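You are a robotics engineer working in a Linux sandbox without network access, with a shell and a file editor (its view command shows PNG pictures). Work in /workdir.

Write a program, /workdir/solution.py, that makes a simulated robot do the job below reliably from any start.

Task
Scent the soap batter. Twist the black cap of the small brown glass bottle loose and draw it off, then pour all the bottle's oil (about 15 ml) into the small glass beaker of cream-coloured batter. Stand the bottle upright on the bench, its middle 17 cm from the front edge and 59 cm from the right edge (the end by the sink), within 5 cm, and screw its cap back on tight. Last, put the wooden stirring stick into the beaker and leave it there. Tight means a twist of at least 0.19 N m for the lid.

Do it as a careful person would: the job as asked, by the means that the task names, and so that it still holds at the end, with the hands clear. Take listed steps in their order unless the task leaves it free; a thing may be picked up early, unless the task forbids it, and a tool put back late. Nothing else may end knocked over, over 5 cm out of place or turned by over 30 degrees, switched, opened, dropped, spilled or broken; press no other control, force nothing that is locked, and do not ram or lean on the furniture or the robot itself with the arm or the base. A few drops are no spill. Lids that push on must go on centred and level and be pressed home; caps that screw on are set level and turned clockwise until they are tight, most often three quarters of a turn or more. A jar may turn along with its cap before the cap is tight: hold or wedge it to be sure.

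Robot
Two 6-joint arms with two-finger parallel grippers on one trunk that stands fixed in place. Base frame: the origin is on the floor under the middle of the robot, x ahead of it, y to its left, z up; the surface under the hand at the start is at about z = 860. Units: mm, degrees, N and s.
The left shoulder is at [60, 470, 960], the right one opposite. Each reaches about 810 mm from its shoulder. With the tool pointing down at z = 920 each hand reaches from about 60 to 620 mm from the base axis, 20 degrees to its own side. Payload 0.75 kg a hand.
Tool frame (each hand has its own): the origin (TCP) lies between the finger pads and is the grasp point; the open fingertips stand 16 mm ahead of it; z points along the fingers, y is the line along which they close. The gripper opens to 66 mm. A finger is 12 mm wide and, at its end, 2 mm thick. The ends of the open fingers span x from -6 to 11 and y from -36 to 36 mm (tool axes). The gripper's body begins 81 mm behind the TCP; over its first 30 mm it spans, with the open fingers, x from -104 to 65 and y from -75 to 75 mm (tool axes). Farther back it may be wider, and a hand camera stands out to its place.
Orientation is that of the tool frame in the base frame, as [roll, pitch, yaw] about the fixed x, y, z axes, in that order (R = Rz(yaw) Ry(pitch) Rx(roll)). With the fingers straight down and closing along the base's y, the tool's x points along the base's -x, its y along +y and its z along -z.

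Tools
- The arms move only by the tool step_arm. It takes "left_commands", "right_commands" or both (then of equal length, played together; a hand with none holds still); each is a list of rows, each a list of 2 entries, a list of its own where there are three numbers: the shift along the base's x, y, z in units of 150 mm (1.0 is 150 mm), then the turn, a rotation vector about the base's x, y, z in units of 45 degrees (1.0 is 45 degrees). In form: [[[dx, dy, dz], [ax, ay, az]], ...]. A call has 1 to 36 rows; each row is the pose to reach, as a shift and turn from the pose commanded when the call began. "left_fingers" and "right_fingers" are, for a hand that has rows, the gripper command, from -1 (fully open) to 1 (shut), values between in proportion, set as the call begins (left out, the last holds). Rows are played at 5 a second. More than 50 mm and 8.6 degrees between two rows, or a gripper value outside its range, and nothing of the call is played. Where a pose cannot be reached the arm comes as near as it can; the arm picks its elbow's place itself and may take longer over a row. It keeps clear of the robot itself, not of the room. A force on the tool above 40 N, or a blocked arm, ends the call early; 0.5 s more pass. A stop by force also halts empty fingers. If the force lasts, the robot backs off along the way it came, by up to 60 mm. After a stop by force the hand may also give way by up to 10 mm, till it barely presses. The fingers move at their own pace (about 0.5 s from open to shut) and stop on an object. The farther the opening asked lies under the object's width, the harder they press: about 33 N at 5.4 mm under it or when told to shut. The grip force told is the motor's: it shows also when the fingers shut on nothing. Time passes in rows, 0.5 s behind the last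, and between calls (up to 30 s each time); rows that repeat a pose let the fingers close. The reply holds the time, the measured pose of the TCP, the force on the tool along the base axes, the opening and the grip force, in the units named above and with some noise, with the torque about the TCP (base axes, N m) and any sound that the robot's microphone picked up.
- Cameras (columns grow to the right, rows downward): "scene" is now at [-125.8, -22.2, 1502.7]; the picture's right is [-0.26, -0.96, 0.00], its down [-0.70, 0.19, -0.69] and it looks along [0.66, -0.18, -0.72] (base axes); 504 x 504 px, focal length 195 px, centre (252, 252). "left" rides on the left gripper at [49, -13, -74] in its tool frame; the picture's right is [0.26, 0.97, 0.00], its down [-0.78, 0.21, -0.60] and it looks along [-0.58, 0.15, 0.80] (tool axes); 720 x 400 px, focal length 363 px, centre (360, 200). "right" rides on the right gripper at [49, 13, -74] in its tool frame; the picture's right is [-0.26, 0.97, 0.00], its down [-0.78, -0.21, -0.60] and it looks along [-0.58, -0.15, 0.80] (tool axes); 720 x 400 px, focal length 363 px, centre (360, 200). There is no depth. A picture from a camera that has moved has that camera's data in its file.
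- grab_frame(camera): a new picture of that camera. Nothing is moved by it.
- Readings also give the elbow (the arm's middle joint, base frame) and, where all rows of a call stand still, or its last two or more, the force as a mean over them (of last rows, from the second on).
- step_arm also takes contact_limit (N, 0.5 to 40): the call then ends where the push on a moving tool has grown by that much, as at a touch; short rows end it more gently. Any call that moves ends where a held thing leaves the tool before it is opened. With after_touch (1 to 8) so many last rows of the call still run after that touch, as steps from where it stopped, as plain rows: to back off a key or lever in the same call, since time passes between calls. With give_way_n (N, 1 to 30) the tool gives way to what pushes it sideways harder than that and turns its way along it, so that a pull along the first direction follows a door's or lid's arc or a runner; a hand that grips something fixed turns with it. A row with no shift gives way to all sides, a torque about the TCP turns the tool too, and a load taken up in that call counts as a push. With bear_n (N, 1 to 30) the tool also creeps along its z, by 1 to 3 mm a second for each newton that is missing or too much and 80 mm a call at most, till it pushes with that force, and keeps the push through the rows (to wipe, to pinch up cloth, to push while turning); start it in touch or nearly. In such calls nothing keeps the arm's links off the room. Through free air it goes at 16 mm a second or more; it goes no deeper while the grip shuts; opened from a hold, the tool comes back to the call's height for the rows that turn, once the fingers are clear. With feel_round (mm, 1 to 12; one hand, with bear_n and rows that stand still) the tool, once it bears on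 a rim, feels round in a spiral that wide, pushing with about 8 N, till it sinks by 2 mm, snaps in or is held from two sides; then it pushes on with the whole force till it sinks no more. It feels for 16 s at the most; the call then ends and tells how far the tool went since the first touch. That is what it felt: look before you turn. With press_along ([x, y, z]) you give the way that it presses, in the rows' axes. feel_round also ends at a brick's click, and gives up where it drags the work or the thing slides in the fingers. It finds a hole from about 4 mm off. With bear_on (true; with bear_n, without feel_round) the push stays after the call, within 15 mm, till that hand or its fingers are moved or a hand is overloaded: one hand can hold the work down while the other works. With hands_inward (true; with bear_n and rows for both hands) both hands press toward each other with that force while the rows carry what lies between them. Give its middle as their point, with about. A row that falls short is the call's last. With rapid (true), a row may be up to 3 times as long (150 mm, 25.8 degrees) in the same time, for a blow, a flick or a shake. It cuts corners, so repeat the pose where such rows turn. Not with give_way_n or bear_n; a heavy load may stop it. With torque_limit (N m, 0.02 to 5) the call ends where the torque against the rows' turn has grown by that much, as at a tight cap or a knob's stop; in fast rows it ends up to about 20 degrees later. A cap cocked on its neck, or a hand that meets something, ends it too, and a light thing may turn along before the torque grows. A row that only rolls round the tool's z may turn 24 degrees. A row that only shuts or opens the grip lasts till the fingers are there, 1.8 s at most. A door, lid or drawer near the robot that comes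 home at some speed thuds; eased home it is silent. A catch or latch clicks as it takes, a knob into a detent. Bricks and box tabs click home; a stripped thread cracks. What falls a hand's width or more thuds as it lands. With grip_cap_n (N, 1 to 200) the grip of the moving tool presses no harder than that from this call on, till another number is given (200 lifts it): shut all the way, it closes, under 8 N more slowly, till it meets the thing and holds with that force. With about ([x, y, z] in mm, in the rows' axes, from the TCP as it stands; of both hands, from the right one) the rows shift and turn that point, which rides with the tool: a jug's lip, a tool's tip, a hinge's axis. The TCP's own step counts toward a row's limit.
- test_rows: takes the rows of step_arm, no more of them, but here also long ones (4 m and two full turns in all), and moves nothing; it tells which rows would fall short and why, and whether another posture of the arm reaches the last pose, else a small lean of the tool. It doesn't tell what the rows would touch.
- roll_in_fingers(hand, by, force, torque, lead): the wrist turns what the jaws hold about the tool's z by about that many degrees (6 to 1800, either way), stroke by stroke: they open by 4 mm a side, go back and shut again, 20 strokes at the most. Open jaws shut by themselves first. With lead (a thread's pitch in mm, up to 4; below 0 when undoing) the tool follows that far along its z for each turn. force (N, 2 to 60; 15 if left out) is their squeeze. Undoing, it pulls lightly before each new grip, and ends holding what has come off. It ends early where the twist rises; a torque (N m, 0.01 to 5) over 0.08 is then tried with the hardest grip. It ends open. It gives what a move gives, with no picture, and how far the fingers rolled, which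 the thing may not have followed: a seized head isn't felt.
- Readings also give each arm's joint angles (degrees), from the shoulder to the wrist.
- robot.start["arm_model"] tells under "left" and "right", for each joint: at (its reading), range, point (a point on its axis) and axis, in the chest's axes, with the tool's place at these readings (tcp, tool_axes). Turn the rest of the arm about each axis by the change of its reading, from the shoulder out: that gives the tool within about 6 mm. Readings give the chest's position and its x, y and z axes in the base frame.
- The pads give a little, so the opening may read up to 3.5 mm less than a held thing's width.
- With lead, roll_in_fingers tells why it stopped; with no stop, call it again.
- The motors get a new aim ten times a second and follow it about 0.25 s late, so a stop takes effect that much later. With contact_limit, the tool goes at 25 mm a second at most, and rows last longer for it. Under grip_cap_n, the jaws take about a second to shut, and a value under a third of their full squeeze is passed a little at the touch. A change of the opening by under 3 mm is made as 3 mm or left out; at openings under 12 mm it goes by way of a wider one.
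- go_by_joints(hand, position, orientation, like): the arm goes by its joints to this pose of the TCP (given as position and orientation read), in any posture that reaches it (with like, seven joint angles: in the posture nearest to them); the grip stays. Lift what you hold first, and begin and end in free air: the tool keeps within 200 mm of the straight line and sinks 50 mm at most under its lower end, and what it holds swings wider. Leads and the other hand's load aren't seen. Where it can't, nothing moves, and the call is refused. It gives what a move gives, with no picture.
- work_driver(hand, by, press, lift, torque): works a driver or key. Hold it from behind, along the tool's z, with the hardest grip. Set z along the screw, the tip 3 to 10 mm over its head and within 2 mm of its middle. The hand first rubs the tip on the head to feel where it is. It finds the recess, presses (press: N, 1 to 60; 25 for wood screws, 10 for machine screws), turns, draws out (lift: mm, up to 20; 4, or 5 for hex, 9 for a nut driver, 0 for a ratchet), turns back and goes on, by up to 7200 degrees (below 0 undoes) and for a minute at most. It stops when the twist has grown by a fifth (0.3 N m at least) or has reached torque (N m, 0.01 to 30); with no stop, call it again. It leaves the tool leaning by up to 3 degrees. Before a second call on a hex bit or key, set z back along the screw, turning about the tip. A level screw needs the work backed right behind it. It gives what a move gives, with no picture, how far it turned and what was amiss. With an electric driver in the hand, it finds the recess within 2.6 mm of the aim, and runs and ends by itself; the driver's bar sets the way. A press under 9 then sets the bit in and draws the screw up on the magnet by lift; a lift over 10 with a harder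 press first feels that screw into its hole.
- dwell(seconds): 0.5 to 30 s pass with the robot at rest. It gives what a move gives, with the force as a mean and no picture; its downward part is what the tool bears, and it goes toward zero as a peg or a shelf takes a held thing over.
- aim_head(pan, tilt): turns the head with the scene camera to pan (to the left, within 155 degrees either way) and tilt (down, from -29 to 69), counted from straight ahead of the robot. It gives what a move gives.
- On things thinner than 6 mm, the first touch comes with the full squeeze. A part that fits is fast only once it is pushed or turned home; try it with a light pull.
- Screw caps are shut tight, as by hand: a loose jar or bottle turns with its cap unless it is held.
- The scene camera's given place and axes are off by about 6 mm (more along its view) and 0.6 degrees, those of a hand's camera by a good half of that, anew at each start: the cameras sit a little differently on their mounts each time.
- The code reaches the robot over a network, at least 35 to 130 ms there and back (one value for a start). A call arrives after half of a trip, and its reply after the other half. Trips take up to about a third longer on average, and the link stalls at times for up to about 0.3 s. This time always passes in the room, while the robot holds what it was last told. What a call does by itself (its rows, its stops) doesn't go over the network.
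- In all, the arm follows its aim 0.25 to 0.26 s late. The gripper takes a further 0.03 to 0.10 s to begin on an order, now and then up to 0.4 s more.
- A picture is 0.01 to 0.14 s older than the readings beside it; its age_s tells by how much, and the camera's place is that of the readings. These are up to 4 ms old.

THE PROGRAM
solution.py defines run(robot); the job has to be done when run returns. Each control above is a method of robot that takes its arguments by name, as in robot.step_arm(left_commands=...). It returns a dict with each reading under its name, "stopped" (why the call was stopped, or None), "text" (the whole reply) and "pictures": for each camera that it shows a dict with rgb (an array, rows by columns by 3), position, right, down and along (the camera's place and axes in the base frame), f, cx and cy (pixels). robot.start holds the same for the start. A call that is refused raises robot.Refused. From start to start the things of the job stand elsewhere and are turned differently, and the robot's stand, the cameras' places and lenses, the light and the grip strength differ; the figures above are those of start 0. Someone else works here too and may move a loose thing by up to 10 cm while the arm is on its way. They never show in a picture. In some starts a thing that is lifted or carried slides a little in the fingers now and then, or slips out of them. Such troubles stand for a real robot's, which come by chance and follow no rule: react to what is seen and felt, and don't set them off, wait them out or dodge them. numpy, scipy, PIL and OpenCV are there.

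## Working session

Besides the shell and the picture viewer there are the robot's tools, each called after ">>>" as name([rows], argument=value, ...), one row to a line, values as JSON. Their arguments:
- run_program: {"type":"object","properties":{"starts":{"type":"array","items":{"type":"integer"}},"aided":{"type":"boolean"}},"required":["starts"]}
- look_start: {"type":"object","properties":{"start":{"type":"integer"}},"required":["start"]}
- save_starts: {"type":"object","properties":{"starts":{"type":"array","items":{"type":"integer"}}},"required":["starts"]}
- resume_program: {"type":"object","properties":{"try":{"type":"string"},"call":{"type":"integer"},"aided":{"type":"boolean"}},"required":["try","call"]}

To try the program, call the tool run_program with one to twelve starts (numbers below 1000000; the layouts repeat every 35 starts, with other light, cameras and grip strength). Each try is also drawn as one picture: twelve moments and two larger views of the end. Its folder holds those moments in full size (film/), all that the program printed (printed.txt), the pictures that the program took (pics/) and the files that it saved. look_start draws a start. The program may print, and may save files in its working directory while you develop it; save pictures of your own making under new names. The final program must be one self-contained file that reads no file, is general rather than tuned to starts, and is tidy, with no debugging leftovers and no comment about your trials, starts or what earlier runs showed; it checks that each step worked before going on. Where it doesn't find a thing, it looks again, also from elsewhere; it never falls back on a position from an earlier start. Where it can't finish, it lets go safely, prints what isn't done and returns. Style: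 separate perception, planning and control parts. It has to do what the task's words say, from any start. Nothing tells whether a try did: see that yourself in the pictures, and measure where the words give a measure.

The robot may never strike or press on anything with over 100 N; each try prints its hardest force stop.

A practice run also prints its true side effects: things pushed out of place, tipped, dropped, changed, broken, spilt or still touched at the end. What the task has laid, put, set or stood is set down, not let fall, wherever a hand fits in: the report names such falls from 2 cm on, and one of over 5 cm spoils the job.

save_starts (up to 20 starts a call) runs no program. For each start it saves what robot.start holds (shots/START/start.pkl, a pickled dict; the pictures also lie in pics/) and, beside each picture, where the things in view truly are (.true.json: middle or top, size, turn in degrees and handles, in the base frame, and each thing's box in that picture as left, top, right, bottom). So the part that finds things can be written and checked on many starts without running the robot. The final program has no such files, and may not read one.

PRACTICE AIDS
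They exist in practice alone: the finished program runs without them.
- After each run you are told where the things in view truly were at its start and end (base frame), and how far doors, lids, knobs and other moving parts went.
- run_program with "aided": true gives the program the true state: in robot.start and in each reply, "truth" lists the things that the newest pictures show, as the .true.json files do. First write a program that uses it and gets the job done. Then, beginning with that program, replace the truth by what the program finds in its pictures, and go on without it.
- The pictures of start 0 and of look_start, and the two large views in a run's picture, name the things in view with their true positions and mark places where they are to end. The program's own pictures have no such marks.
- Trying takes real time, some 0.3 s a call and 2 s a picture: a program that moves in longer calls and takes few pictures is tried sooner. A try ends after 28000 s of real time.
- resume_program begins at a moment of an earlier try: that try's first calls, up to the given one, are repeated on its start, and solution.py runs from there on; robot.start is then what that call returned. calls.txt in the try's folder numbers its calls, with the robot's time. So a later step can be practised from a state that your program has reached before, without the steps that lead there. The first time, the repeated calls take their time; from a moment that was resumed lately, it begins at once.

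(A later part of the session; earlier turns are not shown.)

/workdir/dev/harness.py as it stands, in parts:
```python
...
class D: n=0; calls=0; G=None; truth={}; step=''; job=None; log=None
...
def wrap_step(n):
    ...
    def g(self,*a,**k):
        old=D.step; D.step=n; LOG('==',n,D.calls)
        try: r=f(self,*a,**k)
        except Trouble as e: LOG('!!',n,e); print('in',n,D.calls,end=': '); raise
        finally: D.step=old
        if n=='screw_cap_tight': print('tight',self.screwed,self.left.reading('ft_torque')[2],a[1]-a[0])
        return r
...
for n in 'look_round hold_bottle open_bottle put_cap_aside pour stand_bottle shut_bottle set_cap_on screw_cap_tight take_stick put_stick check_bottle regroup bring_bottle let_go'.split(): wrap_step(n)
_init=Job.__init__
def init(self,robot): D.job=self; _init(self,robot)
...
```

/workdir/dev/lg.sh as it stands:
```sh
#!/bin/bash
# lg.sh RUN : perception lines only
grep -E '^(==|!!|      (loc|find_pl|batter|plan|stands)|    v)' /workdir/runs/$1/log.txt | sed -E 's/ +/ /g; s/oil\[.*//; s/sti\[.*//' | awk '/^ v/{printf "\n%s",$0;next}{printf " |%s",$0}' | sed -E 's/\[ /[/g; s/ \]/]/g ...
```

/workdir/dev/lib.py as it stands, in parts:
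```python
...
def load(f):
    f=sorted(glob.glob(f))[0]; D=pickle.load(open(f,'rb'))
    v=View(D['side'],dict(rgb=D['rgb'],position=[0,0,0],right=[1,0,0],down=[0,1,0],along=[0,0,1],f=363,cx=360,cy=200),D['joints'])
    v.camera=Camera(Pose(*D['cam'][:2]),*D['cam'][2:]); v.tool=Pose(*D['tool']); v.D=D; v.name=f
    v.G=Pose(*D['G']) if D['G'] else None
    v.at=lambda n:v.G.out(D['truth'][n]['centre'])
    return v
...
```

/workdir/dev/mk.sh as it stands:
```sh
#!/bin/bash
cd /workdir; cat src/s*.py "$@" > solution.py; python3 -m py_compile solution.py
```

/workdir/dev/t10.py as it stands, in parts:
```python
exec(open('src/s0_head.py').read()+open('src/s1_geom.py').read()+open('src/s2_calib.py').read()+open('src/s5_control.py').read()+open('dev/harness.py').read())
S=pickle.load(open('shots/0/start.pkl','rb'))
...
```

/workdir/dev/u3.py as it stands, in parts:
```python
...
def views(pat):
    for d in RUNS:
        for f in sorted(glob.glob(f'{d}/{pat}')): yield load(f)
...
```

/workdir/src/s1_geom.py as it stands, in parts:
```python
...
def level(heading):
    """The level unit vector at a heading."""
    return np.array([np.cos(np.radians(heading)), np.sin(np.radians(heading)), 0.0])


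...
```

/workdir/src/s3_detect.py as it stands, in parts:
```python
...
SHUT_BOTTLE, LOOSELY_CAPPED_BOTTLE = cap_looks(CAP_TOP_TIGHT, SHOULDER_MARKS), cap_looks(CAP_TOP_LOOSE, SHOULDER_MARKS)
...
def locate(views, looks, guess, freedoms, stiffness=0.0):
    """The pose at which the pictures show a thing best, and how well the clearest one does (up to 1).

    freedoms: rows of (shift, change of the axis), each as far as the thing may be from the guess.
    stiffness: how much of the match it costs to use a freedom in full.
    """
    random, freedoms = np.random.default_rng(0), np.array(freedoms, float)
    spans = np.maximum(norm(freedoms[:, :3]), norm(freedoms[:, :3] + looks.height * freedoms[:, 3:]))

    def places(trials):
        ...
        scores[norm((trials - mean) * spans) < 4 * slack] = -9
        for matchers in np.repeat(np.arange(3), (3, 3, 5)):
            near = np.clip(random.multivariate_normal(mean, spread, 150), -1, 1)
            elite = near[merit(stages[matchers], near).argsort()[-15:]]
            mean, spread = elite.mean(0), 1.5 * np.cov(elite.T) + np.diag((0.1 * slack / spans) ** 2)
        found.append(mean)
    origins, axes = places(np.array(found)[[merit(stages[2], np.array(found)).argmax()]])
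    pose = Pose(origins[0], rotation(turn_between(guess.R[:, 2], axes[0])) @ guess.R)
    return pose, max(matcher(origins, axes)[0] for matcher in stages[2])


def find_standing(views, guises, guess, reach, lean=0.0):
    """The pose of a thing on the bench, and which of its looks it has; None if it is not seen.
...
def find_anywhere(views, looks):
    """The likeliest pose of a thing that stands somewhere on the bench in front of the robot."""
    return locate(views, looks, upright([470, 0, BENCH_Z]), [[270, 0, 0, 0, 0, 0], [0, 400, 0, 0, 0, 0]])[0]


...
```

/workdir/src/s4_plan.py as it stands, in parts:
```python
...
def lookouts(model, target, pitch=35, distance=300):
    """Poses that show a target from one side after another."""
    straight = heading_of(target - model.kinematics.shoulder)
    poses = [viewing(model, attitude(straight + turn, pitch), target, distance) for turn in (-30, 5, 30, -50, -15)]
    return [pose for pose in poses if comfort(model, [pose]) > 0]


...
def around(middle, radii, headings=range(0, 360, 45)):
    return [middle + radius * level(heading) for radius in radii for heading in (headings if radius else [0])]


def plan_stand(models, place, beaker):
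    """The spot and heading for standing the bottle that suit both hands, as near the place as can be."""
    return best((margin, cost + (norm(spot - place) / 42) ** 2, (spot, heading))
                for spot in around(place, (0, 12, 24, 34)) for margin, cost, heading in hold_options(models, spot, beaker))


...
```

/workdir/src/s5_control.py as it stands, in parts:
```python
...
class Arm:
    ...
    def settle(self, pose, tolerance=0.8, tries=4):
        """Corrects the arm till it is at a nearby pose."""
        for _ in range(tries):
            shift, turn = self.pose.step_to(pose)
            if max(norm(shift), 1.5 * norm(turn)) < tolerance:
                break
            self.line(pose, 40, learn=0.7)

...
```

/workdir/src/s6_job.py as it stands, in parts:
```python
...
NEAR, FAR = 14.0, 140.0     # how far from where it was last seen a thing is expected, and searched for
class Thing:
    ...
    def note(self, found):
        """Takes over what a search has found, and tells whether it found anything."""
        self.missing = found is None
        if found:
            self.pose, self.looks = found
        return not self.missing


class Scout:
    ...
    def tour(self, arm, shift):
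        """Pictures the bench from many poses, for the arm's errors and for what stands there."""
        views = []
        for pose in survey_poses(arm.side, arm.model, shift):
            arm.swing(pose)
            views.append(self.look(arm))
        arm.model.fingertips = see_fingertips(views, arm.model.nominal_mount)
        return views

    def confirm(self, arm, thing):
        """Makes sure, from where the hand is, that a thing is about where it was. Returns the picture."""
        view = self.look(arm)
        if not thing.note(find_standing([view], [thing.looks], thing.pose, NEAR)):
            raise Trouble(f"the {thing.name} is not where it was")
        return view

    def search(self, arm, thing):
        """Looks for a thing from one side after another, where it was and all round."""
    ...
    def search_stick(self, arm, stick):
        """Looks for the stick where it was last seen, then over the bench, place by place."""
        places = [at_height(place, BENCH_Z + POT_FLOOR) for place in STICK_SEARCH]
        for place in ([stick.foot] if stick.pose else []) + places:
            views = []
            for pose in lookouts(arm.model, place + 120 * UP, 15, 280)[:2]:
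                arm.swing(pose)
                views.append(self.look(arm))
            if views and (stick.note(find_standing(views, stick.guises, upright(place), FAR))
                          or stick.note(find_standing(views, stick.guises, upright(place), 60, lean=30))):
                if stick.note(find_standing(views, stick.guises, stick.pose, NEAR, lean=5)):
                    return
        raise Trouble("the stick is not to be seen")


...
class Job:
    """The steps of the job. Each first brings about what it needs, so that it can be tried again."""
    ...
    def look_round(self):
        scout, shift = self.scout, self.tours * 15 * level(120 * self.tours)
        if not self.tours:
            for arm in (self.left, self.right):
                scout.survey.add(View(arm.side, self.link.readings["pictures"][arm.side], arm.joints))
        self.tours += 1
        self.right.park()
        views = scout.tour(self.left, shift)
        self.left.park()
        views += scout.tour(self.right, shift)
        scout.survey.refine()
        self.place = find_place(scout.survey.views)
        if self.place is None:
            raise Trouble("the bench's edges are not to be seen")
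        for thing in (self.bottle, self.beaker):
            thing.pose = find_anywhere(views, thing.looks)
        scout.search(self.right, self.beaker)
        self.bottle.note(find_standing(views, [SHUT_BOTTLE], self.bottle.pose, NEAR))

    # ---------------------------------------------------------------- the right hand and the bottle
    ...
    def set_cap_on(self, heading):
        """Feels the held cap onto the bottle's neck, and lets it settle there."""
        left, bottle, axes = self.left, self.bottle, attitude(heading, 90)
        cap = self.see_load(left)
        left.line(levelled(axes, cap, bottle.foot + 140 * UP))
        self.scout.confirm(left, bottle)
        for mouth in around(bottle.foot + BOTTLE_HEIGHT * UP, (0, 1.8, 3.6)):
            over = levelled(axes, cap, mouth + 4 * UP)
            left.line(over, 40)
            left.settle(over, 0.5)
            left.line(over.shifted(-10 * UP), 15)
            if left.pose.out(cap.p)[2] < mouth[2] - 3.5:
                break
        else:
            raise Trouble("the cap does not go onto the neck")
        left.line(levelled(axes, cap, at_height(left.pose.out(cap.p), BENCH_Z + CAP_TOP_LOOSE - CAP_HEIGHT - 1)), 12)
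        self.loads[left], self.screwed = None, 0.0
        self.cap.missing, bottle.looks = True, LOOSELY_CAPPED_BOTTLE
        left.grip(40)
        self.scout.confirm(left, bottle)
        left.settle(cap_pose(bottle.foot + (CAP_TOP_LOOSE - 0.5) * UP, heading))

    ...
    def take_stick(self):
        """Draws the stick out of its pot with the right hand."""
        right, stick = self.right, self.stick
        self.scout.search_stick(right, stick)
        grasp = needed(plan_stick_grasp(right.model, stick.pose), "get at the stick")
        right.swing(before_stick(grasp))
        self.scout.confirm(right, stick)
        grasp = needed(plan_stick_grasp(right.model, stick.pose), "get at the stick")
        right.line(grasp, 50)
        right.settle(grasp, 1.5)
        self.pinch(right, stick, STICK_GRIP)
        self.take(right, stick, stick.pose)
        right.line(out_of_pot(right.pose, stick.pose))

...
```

```bash
cd /workdir && python3 - <<'EOF'
def sub(p,*pairs):
    s=open(p).read()
    for a,b in pairs:
        assert s.count(a)==1,(p,a,s.count(a)); s=s.replace(a,b)
    open(p,'w').write(s)
open('dev/ed.py','w').write('''def sub(p,*pairs):
    p='/workdir/'+p; s=open(p).read()
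    for a,b in pairs:
        assert s.count(a)==1,(p,a,s.count(a)); s=s.replace(a,b)
    open(p,'w').write(s)
''')
sub('src/s3_detect.py',
 ("and how well the clearest one does (up to 1).","and how well the two clearest do (up to 1)."),
 ("    return pose, max(matcher(origins, axes)[0] for matcher in stages[2])",
  "    clearest = np.maximum(sorted(matcher(origins, axes)[0] for matcher in stages[2])[-2:], 0)\n    return pose, np.sqrt(np.mean(clearest ** 2))"))
sub('src/s4_plan.py',("(-30, 5, 30, -50, -15)","(-45, -12, 25, -28, 8)"),
 ("def plan_stand(",'''def spiral(middle, reach):
    """Points some 1.8 mm apart that cover a disc, from its middle outward."""
    return [middle + np.sqrt(k) * level(137.5 * k) for k in range(int(reach ** 2) + 1)]


def plan_stand('''))
sub('src/s6_job.py',
 ("around(bottle.foot + BOTTLE_HEIGHT * UP, (0, 1.8, 3.6))","spiral(bottle.foot + BOTTLE_HEIGHT * UP, 5)"),
 ("left.settle(over, 0.5)","left.settle(over, 0.6)"),
 ("""            thing.pose = find_anywhere(views, thing.looks)
        scout.search(self.right, self.beaker)
        self.bottle.note(find_standing(views, [SHUT_BOTTLE], self.bottle.pose, NEAR))
""","""            thing.note((find_anywhere(views, thing.looks), thing.looks))
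        scout.search(self.right, self.beaker)
"""),
 ("place + 120 * UP, 15, 280)","place + 160 * UP, 12, 290)"),
 ("""                if stick.note(find_standing(views, stick.guises, stick.pose, NEAR, lean=5)):
                    return
""","""                return views
"""),
 ("""        self.scout.search_stick(right, stick)
""","""        views = self.scout.search_stick(right, stick)
"""),
 ("""        self.scout.confirm(right, stick)
        grasp""","""        views.append(self.scout.confirm(right, stick))
        stick.note(find_standing(views, stick.guises, stick.pose, NEAR, lean=5))
        grasp"""),
 ("Looks for the stick where it was last seen, then over the bench, place by place.","Looks for the stick where it was last seen, then place by place. Returns the pictures of it."))
sub('dev/harness.py',("        if n=='screw_cap_tight'","        if n=='set_cap_on': print('set on in',D.calls-c0,'calls, off',(self.bottle.foot-D.mouth)[:2])\n        if n=='screw_cap_tight'"),
 ("old=D.step;","old=D.step; c0=D.calls;"),
 ("_init=Job.__init__","_spiral=spiral\ndef spiral(m,r): D.mouth=m; return _spiral(m,r)\n_init=Job.__init__"))
EOF
dev/mk.sh dev/harness.py
```

```text
(no output)
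```

>>> run_program(starts=[15,17,25,30], aided=true)

```text
start 15: the program ran to its end; ended at 579 s after 251 calls; force stops 0; side effects: none; picture: runs/026_start15/film.png
truly, at the start (base frame, mm): oil dropper bottle middle [380.0, 140.0, 900.0], turned -60.0 degrees; batter beaker middle [544.0, -40.0, 907.0], turned 12.0 degrees; soap bench top [725.0, 550.0, 860.0], turned -90.0 degrees; stirring stick middle [770.0, -280.0, 959.0], turned -90.0 degrees; lid middle [380.0, 140.0, 934.0], turned -60.0 degrees; soap mould middle [575.0, -150.0, 878.0], turned -90.0 degrees; rubber stamp middle [570.0, -280.0, 899.0], turned -90.0 degrees; kitchen scale tare button middle [574.0, 95.0, 879.0], slid to -0.0 (shut 0.0, open 2.0)
truly, at the end (base frame, mm): oil dropper bottle middle [401.0, 87.0, 900.0], turned -59.0 degrees; batter beaker middle [544.0, -40.0, 907.0], turned 12.0 degrees; soap bench top [725.0, 550.0, 860.0], turned -90.0 degrees; stirring stick middle [553.0, -59.0, 952.0], turned -80.0 degrees; rubber stamp middle [570.0, -280.0, 899.0], turned -90.0 degrees; soap mould middle [575.0, -150.0, 878.0], turned -90.0 degrees; lid middle [401.0, 87.0, 935.0], turned 124.0 degrees; batch card middle [580.0, -420.0, 860.0], turned -87.0 degrees; fresh calendula soap bar middle [570.0, 375.0, 872.0], turned -96.0 degrees; soap mould middle [680.0, -190.0, 878.0], turned -90.0 degrees; fresh lavender soap bar middle [575.0, 500.0, 872.0], turned -86.0 degrees; press lever middle [698.0, 430.0, 1174.0], turned to -0.0 degrees (shut 0.0, open 90.0); press ram middle [710.0, 470.0, 1034.0], slid to -0.0 (shut 0.0, open 38.0)
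truly, parts that move: kitchen scale tare button slides from 0 (shut) to 2 (open) mm: -0 at the start, -0 to -0 on the way, -0 at the end; pink pigment pump slides from 0 (shut) to 13 (open) mm: -0 at the start, -0 to -0 on the way, -0 at the end; press lever turns from 0 (shut) to 90 (open) degrees: -0 at the start, -0 to -0 on the way, -0 at the end; stirrer plate heat dial turns from 270 (shut) to 0 (open) degrees: 270 at the start, 270 to 270 on the way, 270 at the end; stirrer plate stir dial turns from 0 (shut) to 180 (open) degrees: 0 at the start, 0 to 0 on the way, 0 at the end; left hot plate heat dial turns from 210 (shut) to 0 (open) degrees: 210 at the start, 210 to 210 on the way, 210 at the end; right hot plate heat dial turns from 210 (shut) to 0 (open) degrees: 210 at the start, 210 to 210 on the way, 210 at the end; press ram slides from 0 (shut) to 38 (open) mm: -0 at the start, -0 to -0 on the way, -0 at the end
set on in 13 calls, off [0.2 0.8]
tight 285.0 0.38 60.0
The job is done.
cpu 78 calls 251

start 17: the program ran to its end; ended at 537 s after 235 calls; force stops 0; side effects: none; picture: runs/026_start17/film.png
truly, at the start (base frame, mm): oil dropper bottle middle [380.0, 190.0, 900.0], turned -60.0 degrees; batter beaker middle [481.0, -46.0, 907.0], turned -109.0 degrees; soap bench top [725.0, 600.0, 860.0], turned -90.0 degrees; stirring stick middle [770.0, -230.0, 959.0], turned -90.0 degrees; lid middle [380.0, 190.0, 934.0], turned -60.0 degrees; soap mould middle [575.0, -100.0, 878.0], turned -90.0 degrees; kitchen scale tare button middle [574.0, 145.0, 879.0], slid to -0.0 (shut 0.0, open 2.0); rubber stamp middle [570.0, -230.0, 899.0], turned -90.0 degrees
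truly, at the end (base frame, mm): oil dropper bottle middle [422.0, 124.0, 900.0], turned -75.0 degrees; batter beaker middle [481.0, -46.0, 907.0], turned -109.0 degrees; stirring stick middle [485.0, -68.0, 953.0], turned -90.0 degrees; rubber stamp middle [570.0, -230.0, 899.0], turned -90.0 degrees; lid middle [422.0, 124.0, 935.0], turned 19.0 degrees; batch card middle [580.0, -370.0, 860.0], turned -87.0 degrees; soap mould middle [575.0, -100.0, 878.0], turned -90.0 degrees; fresh calendula soap bar middle [570.0, 425.0, 872.0], turned -96.0 degrees; soap mould middle [680.0, -140.0, 878.0], turned -90.0 degrees; kitchen scale tare button middle [574.0, 145.0, 879.0], slid to -0.0 (shut 0.0, open 2.0); press lever middle [698.0, 480.0, 1174.0], turned to -0.0 degrees (shut 0.0, open 90.0); fresh lavender soap bar middle [575.0, 550.0, 872.0], turned -86.0 degrees
truly, parts that move: kitchen scale tare button slides from 0 (shut) to 2 (open) mm: -0 at the start, -0 to -0 on the way, -0 at the end; pink pigment pump slides from 0 (shut) to 13 (open) mm: -0 at the start, -0 to -0 on the way, -0 at the end; press lever turns from 0 (shut) to 90 (open) degrees: -0 at the start, -0 to -0 on the way, -0 at the end; press ram slides from 0 (shut) to 38 (open) mm: -0 at the start, -0 to -0 on the way, -0 at the end; stirrer plate stir dial turns from 0 (shut) to 180 (open) degrees: 0 at the start, 0 to 0 on the way, 0 at the end; right hot plate heat dial turns from 210 (shut) to 0 (open) degrees: 210 at the start, 210 to 210 on the way, 210 at the end; left hot plate heat dial turns from 210 (shut) to 0 (open) degrees: 210 at the start, 210 to 210 on the way, 210 at the end
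SLID stand_bottle 111 learnt [1.  0.1 0.8] 1.7
set on in 16 calls, off [0.4 0.4]
tight 270.0 0.44 60.0
The job is done.
cpu 77 calls 235

start 25: the program ran to its end; ended at 553 s after 245 calls; force stops 0; side effects: none; picture: runs/026_start25/film.png
truly, at the start (base frame, mm): oil dropper bottle middle [330.0, 140.0, 900.0], turned -60.0 degrees; batter beaker middle [414.0, -30.0, 907.0], turned -165.0 degrees; soap bench top [675.0, 550.0, 860.0], turned -90.0 degrees; stirring stick middle [720.0, -280.0, 959.0], turned -90.0 degrees; lid middle [330.0, 140.0, 934.0], turned -60.0 degrees; kitchen scale tare button middle [524.0, 95.0, 879.0], slid to -0.0 (shut 0.0, open 2.0); soap mould middle [525.0, -150.0, 878.0], turned -90.0 degrees; rubber stamp middle [520.0, -280.0, 899.0], turned -90.0 degrees; kitchen scale middle [610.0, 150.0, 869.0], turned -90.0 degrees
truly, at the end (base frame, mm): oil dropper bottle middle [365.0, 82.0, 900.0], turned -64.0 degrees; batter beaker middle [414.0, -30.0, 907.0], turned -165.0 degrees; soap bench top [675.0, 550.0, 860.0], turned -90.0 degrees; stirring stick middle [418.0, -50.0, 953.0], turned -91.0 degrees; rubber stamp middle [520.0, -280.0, 899.0], turned -90.0 degrees; soap mould middle [525.0, -150.0, 878.0], turned -90.0 degrees; batch card middle [530.0, -420.0, 860.0], turned -87.0 degrees; lid middle [365.0, 82.0, 935.0], turned 12.0 degrees; fresh calendula soap bar middle [520.0, 375.0, 872.0], turned -96.0 degrees; soap mould middle [630.0, -190.0, 878.0], turned -90.0 degrees; press lever middle [648.0, 430.0, 1174.0], turned to -0.0 degrees (shut 0.0, open 90.0); fresh lavender soap bar middle [525.0, 500.0, 872.0], turned -86.0 degrees; press ram middle [660.0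, 470.0, 1034.0], slid to -0.0 (shut 0.0, open 38.0); tool pot middle [720.0, -280.0, 905.0], turned -90.0 degrees; fresh juniper soap bar middle [625.0, 310.0, 872.0], turned -5.0 degrees; kitchen scale tare button middle [524.0, 95.0, 879.0], slid to -0.0 (shut 0.0, open 2.0)
truly, parts that move: kitchen scale tare button slides from 0 (shut) to 2 (open) mm: -0 at the start, -0 to -0 on the way, -0 at the end; pink pigment pump slides from 0 (shut) to 13 (open) mm: -0 at the start, -0 to -0 on the way, -0 at the end; press ram slides from 0 (shut) to 38 (open) mm: -0 at the start, -0 to -0 on the way, -0 at the end; stirrer plate stir dial turns from 0 (shut) to 180 (open) degrees: 0 at the start, 0 to 0 on the way, 0 at the end; left hot plate heat dial turns from 210 (shut) to 0 (open) degrees: 210 at the start, 210 to 210 on the way, 210 at the end; right hot plate heat dial turns from 210 (shut) to 0 (open) degrees: 210 at the start, 210 to 210 on the way, 210 at the end; press lever turns from 0 (shut) to 90 (open) degrees: -0 at the start, -0 to -0 on the way, -0 at the end
set on in 15 calls, off [0.2 0.8]
tight 285.0 0.37 60.0
The job is done.
cpu 74 calls 245

start 30: the program ran to its end; ended at 557 s after 242 calls; force stops 0; side effects: none; picture: runs/026_start30/film.png
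truly, at the start (base frame, mm): oil dropper bottle middle [330.0, 90.0, 900.0], turned -60.0 degrees; batter beaker middle [534.0, -49.0, 907.0], turned -89.0 degrees; soap bench top [675.0, 500.0, 860.0], turned -90.0 degrees; stirring stick middle [720.0, -330.0, 959.0], turned -90.0 degrees; lid middle [330.0, 90.0, 934.0], turned -60.0 degrees; kitchen scale tare button middle [524.0, 45.0, 879.0], slid to -0.0 (shut 0.0, open 2.0); soap mould middle [525.0, -200.0, 878.0], turned -90.0 degrees; rubber stamp middle [520.0, -330.0, 899.0], turned -90.0 degrees; kitchen scale middle [610.0, 100.0, 869.0], turned -90.0 degrees; fresh calendula soap bar middle [520.0, 325.0, 872.0], turned -96.0 degrees
truly, at the end (base frame, mm): oil dropper bottle middle [356.0, 43.0, 900.0], turned -50.0 degrees; batter beaker middle [534.0, -49.0, 907.0], turned -89.0 degrees; soap bench top [675.0, 500.0, 860.0], turned -90.0 degrees; stirring stick middle [537.0, -72.0, 952.0], turned -74.0 degrees; rubber stamp middle [520.0, -330.0, 899.0], turned -90.0 degrees; soap mould middle [525.0, -200.0, 878.0], turned -90.0 degrees; lid middle [356.0, 43.0, 935.0], turned 0.0 degrees; fresh calendula soap bar middle [520.0, 325.0, 872.0], turned -96.0 degrees; soap mould middle [630.0, -240.0, 878.0], turned -90.0 degrees; batch card middle [530.0, -470.0, 860.0], turned -87.0 degrees; fresh lavender soap bar middle [525.0, 450.0, 872.0], turned -86.0 degrees; press lever middle [648.0, 380.0, 1174.0], turned to -0.0 degrees (shut 0.0, open 90.0); press ram middle [660.0, 420.0, 1034.0], slid to -0.0 (shut 0.0, open 38.0); kitchen scale tare button middle [524.0, 45.0, 879.0], slid to -0.0 (shut 0.0, open 2.0); tool pot middle [720.0, -330.0, 905.0], turned -90.0 degrees; fresh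 juniper soap bar middle [625.0, 260.0, 872.0], turned -5.0 degrees
truly, parts that move: kitchen scale tare button slides from 0 (shut) to 2 (open) mm: -0 at the start, -0 to -0 on the way, -0 at the end; press lever turns from 0 (shut) to 90 (open) degrees: -0 at the start, -0 to -0 on the way, -0 at the end; press ram slides from 0 (shut) to 38 (open) mm: -0 at the start, -0 to -0 on the way, -0 at the end; pink pigment pump slides from 0 (shut) to 13 (open) mm: -0 at the start, -0 to -0 on the way, -0 at the end; left hot plate heat dial turns from 210 (shut) to 0 (open) degrees: 210 at the start, 210 to 210 on the way, 210 at the end; right hot plate heat dial turns from 210 (shut) to 0 (open) degrees: 210 at the start, 210 to 210 on the way, 210 at the end
set on in 16 calls, off [-0.2  0.8]
tight 270.0 0.45 60.0
SLID put_stick 218 stick8.2 [2.6 0.9 5.6] 2.7
SLID put_stick 224 stick8.2 [-3.3  0.6 -0.3] 0.3
The job is done.
cpu 70 calls 242
```

View /workdir/runs/026_start30/film.png

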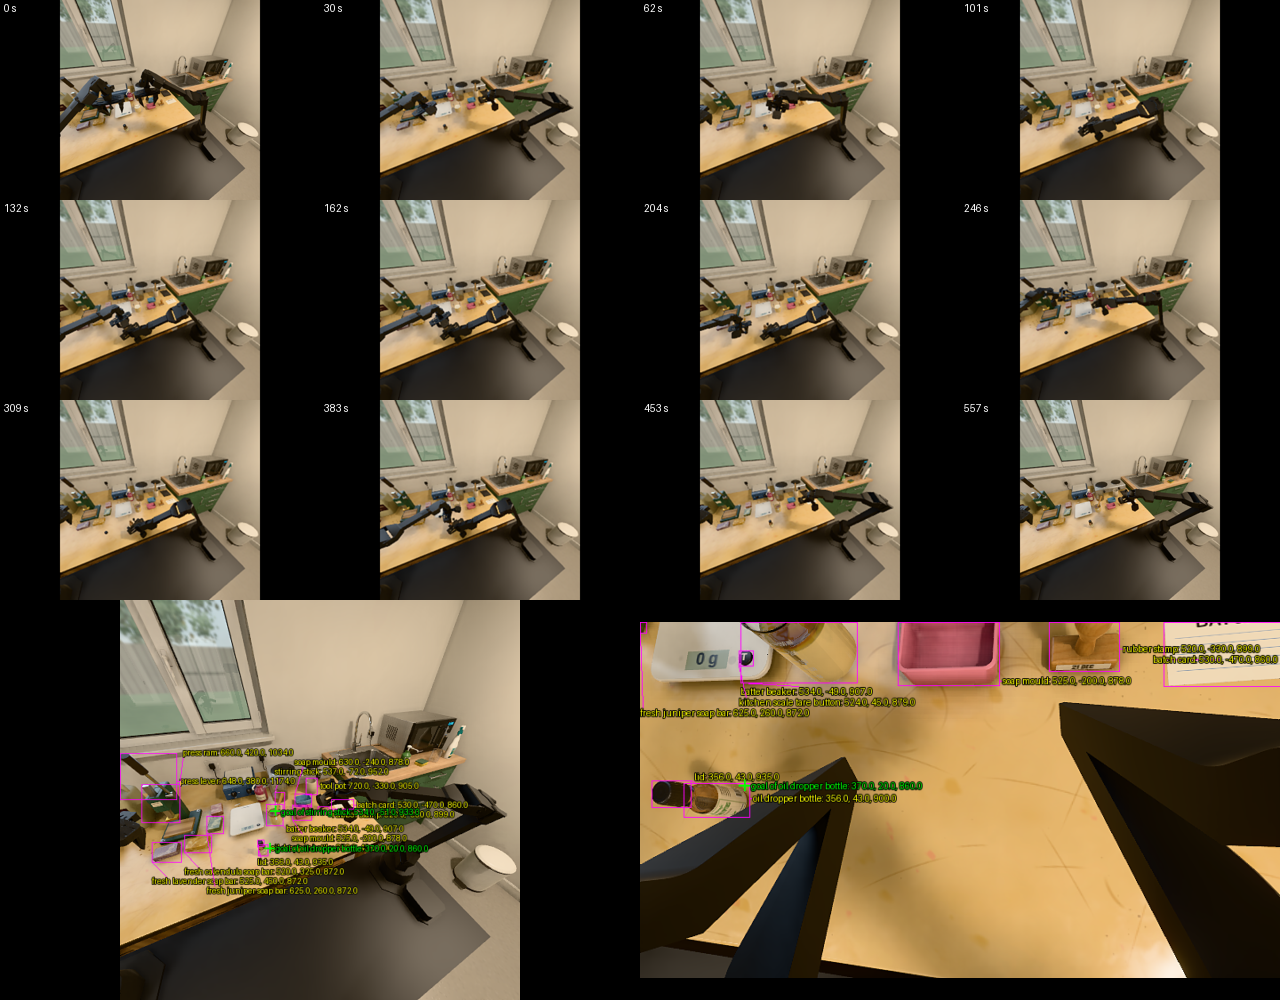

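```bash
cd /workdir && python3 - <<'EOF'
import pickle,glob
f=sorted(glob.glob('runs/026_start30/v*.pkl'))[-1]; D=pickle.load(open(f,'rb'))
for n in('oil dropper bottle','batter beaker','lid','stirring stick'): print(D['truth'][n])
EOF
dev/lg.sh 026_start30 | tail -13 | sed -E 's/\| stick[46][^|]*//g' | cut -c1-260; ls runs/026_start30 | grep -v pkl; du -sh runs; df -h . | tail -1
```

```text
{'name': 'oil dropper bottle', 'centre': [356.0, 43.0, 900.0], 'size': [32.0, 32.0, 80.0], 'yaw': -50.0, 'tilt': 0, 'foot_top_z': [860.0, 940.0]}
{'name': 'batter beaker', 'centre': [534.0, -49.0, 907.0], 'size': [75.0, 71.0, 95.0], 'yaw': -89.0, 'tilt': 0, 'foot_top_z': [860.0, 955.0]}
{'name': 'lid', 'centre': [356.0, 43.0, 935.0], 'size': [24.0, 24.0, 18.0], 'yaw': 0.0, 'tilt': 0, 'foot_top_z': [926.0, 944.0]}
{'name': 'stirring stick', 'centre': [537.0, -72.0, 952.0], 'size': [16.0, 7.0, 190.0], 'yaw': -74.0, 'tilt': 28, 'foot_top_z': [864.0, 1040.0]}
 v041_l_set_cap_on ties 74  | LOOSE 1 r14 f2 m0.78 [358. 42.7]  err[0.5 0.7 1.] |== screw_cap_tight 162
 v042_l_shut_bottle ties 55  | SHUT_ 1 r14 f2 m0.79 [357.8 42.3]  err[-0.7 0.4 -1.]
 v043_r_shut_bottle ties 298  | SHUT_ 1 r14 f2 m0.94 [359.1 43.8]  err[-0.3 -0.1 -1.] |== put_stick 208 |== take_stick 208
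 v044_r_take_stick ties 10 
 v045_r_take_stick ties 21  | stick8.2 2 r140 f2 m0.73 [726.1 -330. 864.]  err[2.3 -1.4 0.] 
 v046_r_take_stick ties 12  | stick8.2 1 r14 f2 m0.92 [722.7 -329.2 864.]  err[-1.2 -0.6 0.] | stick8.2 3 r14 f4 m0.84 [718.3 -329.4 864.] [1.5 0.1] err[-3.1 -0.5 -0.] 
 v047_r_put_stick ties 0  | stick8.2 1 r1 f4 m0.71 [724.1 -328.6 987.8] [0.4 -0.4] err[-2. -0.5 0.8] | stick8.2 1 r10 f4 m0.82 [728. -329.1 989.] [-1.5 -0.2] err[-1.3 -0.8 2.]
 v048_l_put_stick ties 298  | BEAKE 1 r14 f2 m0.33 [537. -48.1]  err[-0.5 -0.2 0.5]
 v049_r_put_stick ties 0  | stick8.2 1 r1 f4 m0.70 [539.1 -43. 984.9] [2. -15.5] err[-1.1 -1.8 0.3] | stick8.2 1 r10 f4 m0.81 [536.6 -43.2 982.2] [2.5 -15.4] err[-2.8 -1.9 -2.4]
 v050_r_put_stick ties 0 
 v051_l_put_stick ties 296  | stick8.2 2 r45 f4 m0.67 [576.4 -36. 864.1] [-15.6 -14.8] err[10. 10.4 0.1] | stands_in True |== check_bottle 235
 v052_l_check_bottle ties 122 
 v053_l_check_bottle ties 240  | SHUT_ 2 r140 f2 m0.67 [359.3 44.3]  err[-0.2 0.4 -1.] | LOOSE 2 r140 f2 m0.62 [359.5 46.9]  err[0.1 3. 3.] | OPEN_ 2 r140 f2 m0.38 [360.7 40.4]  err[1.3 -3.6 0.] | SHUT_ 2 r14 f2 m0.67 [359.3 44.3]  err[-0.2 0.4 -1.] | LOOSE 2 
calls.txt
film
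film.png
log.txt
pics
printed.txt
solution.py
1.7G	runs
/dev/vda        252G  3.2G   78G   4% /
```

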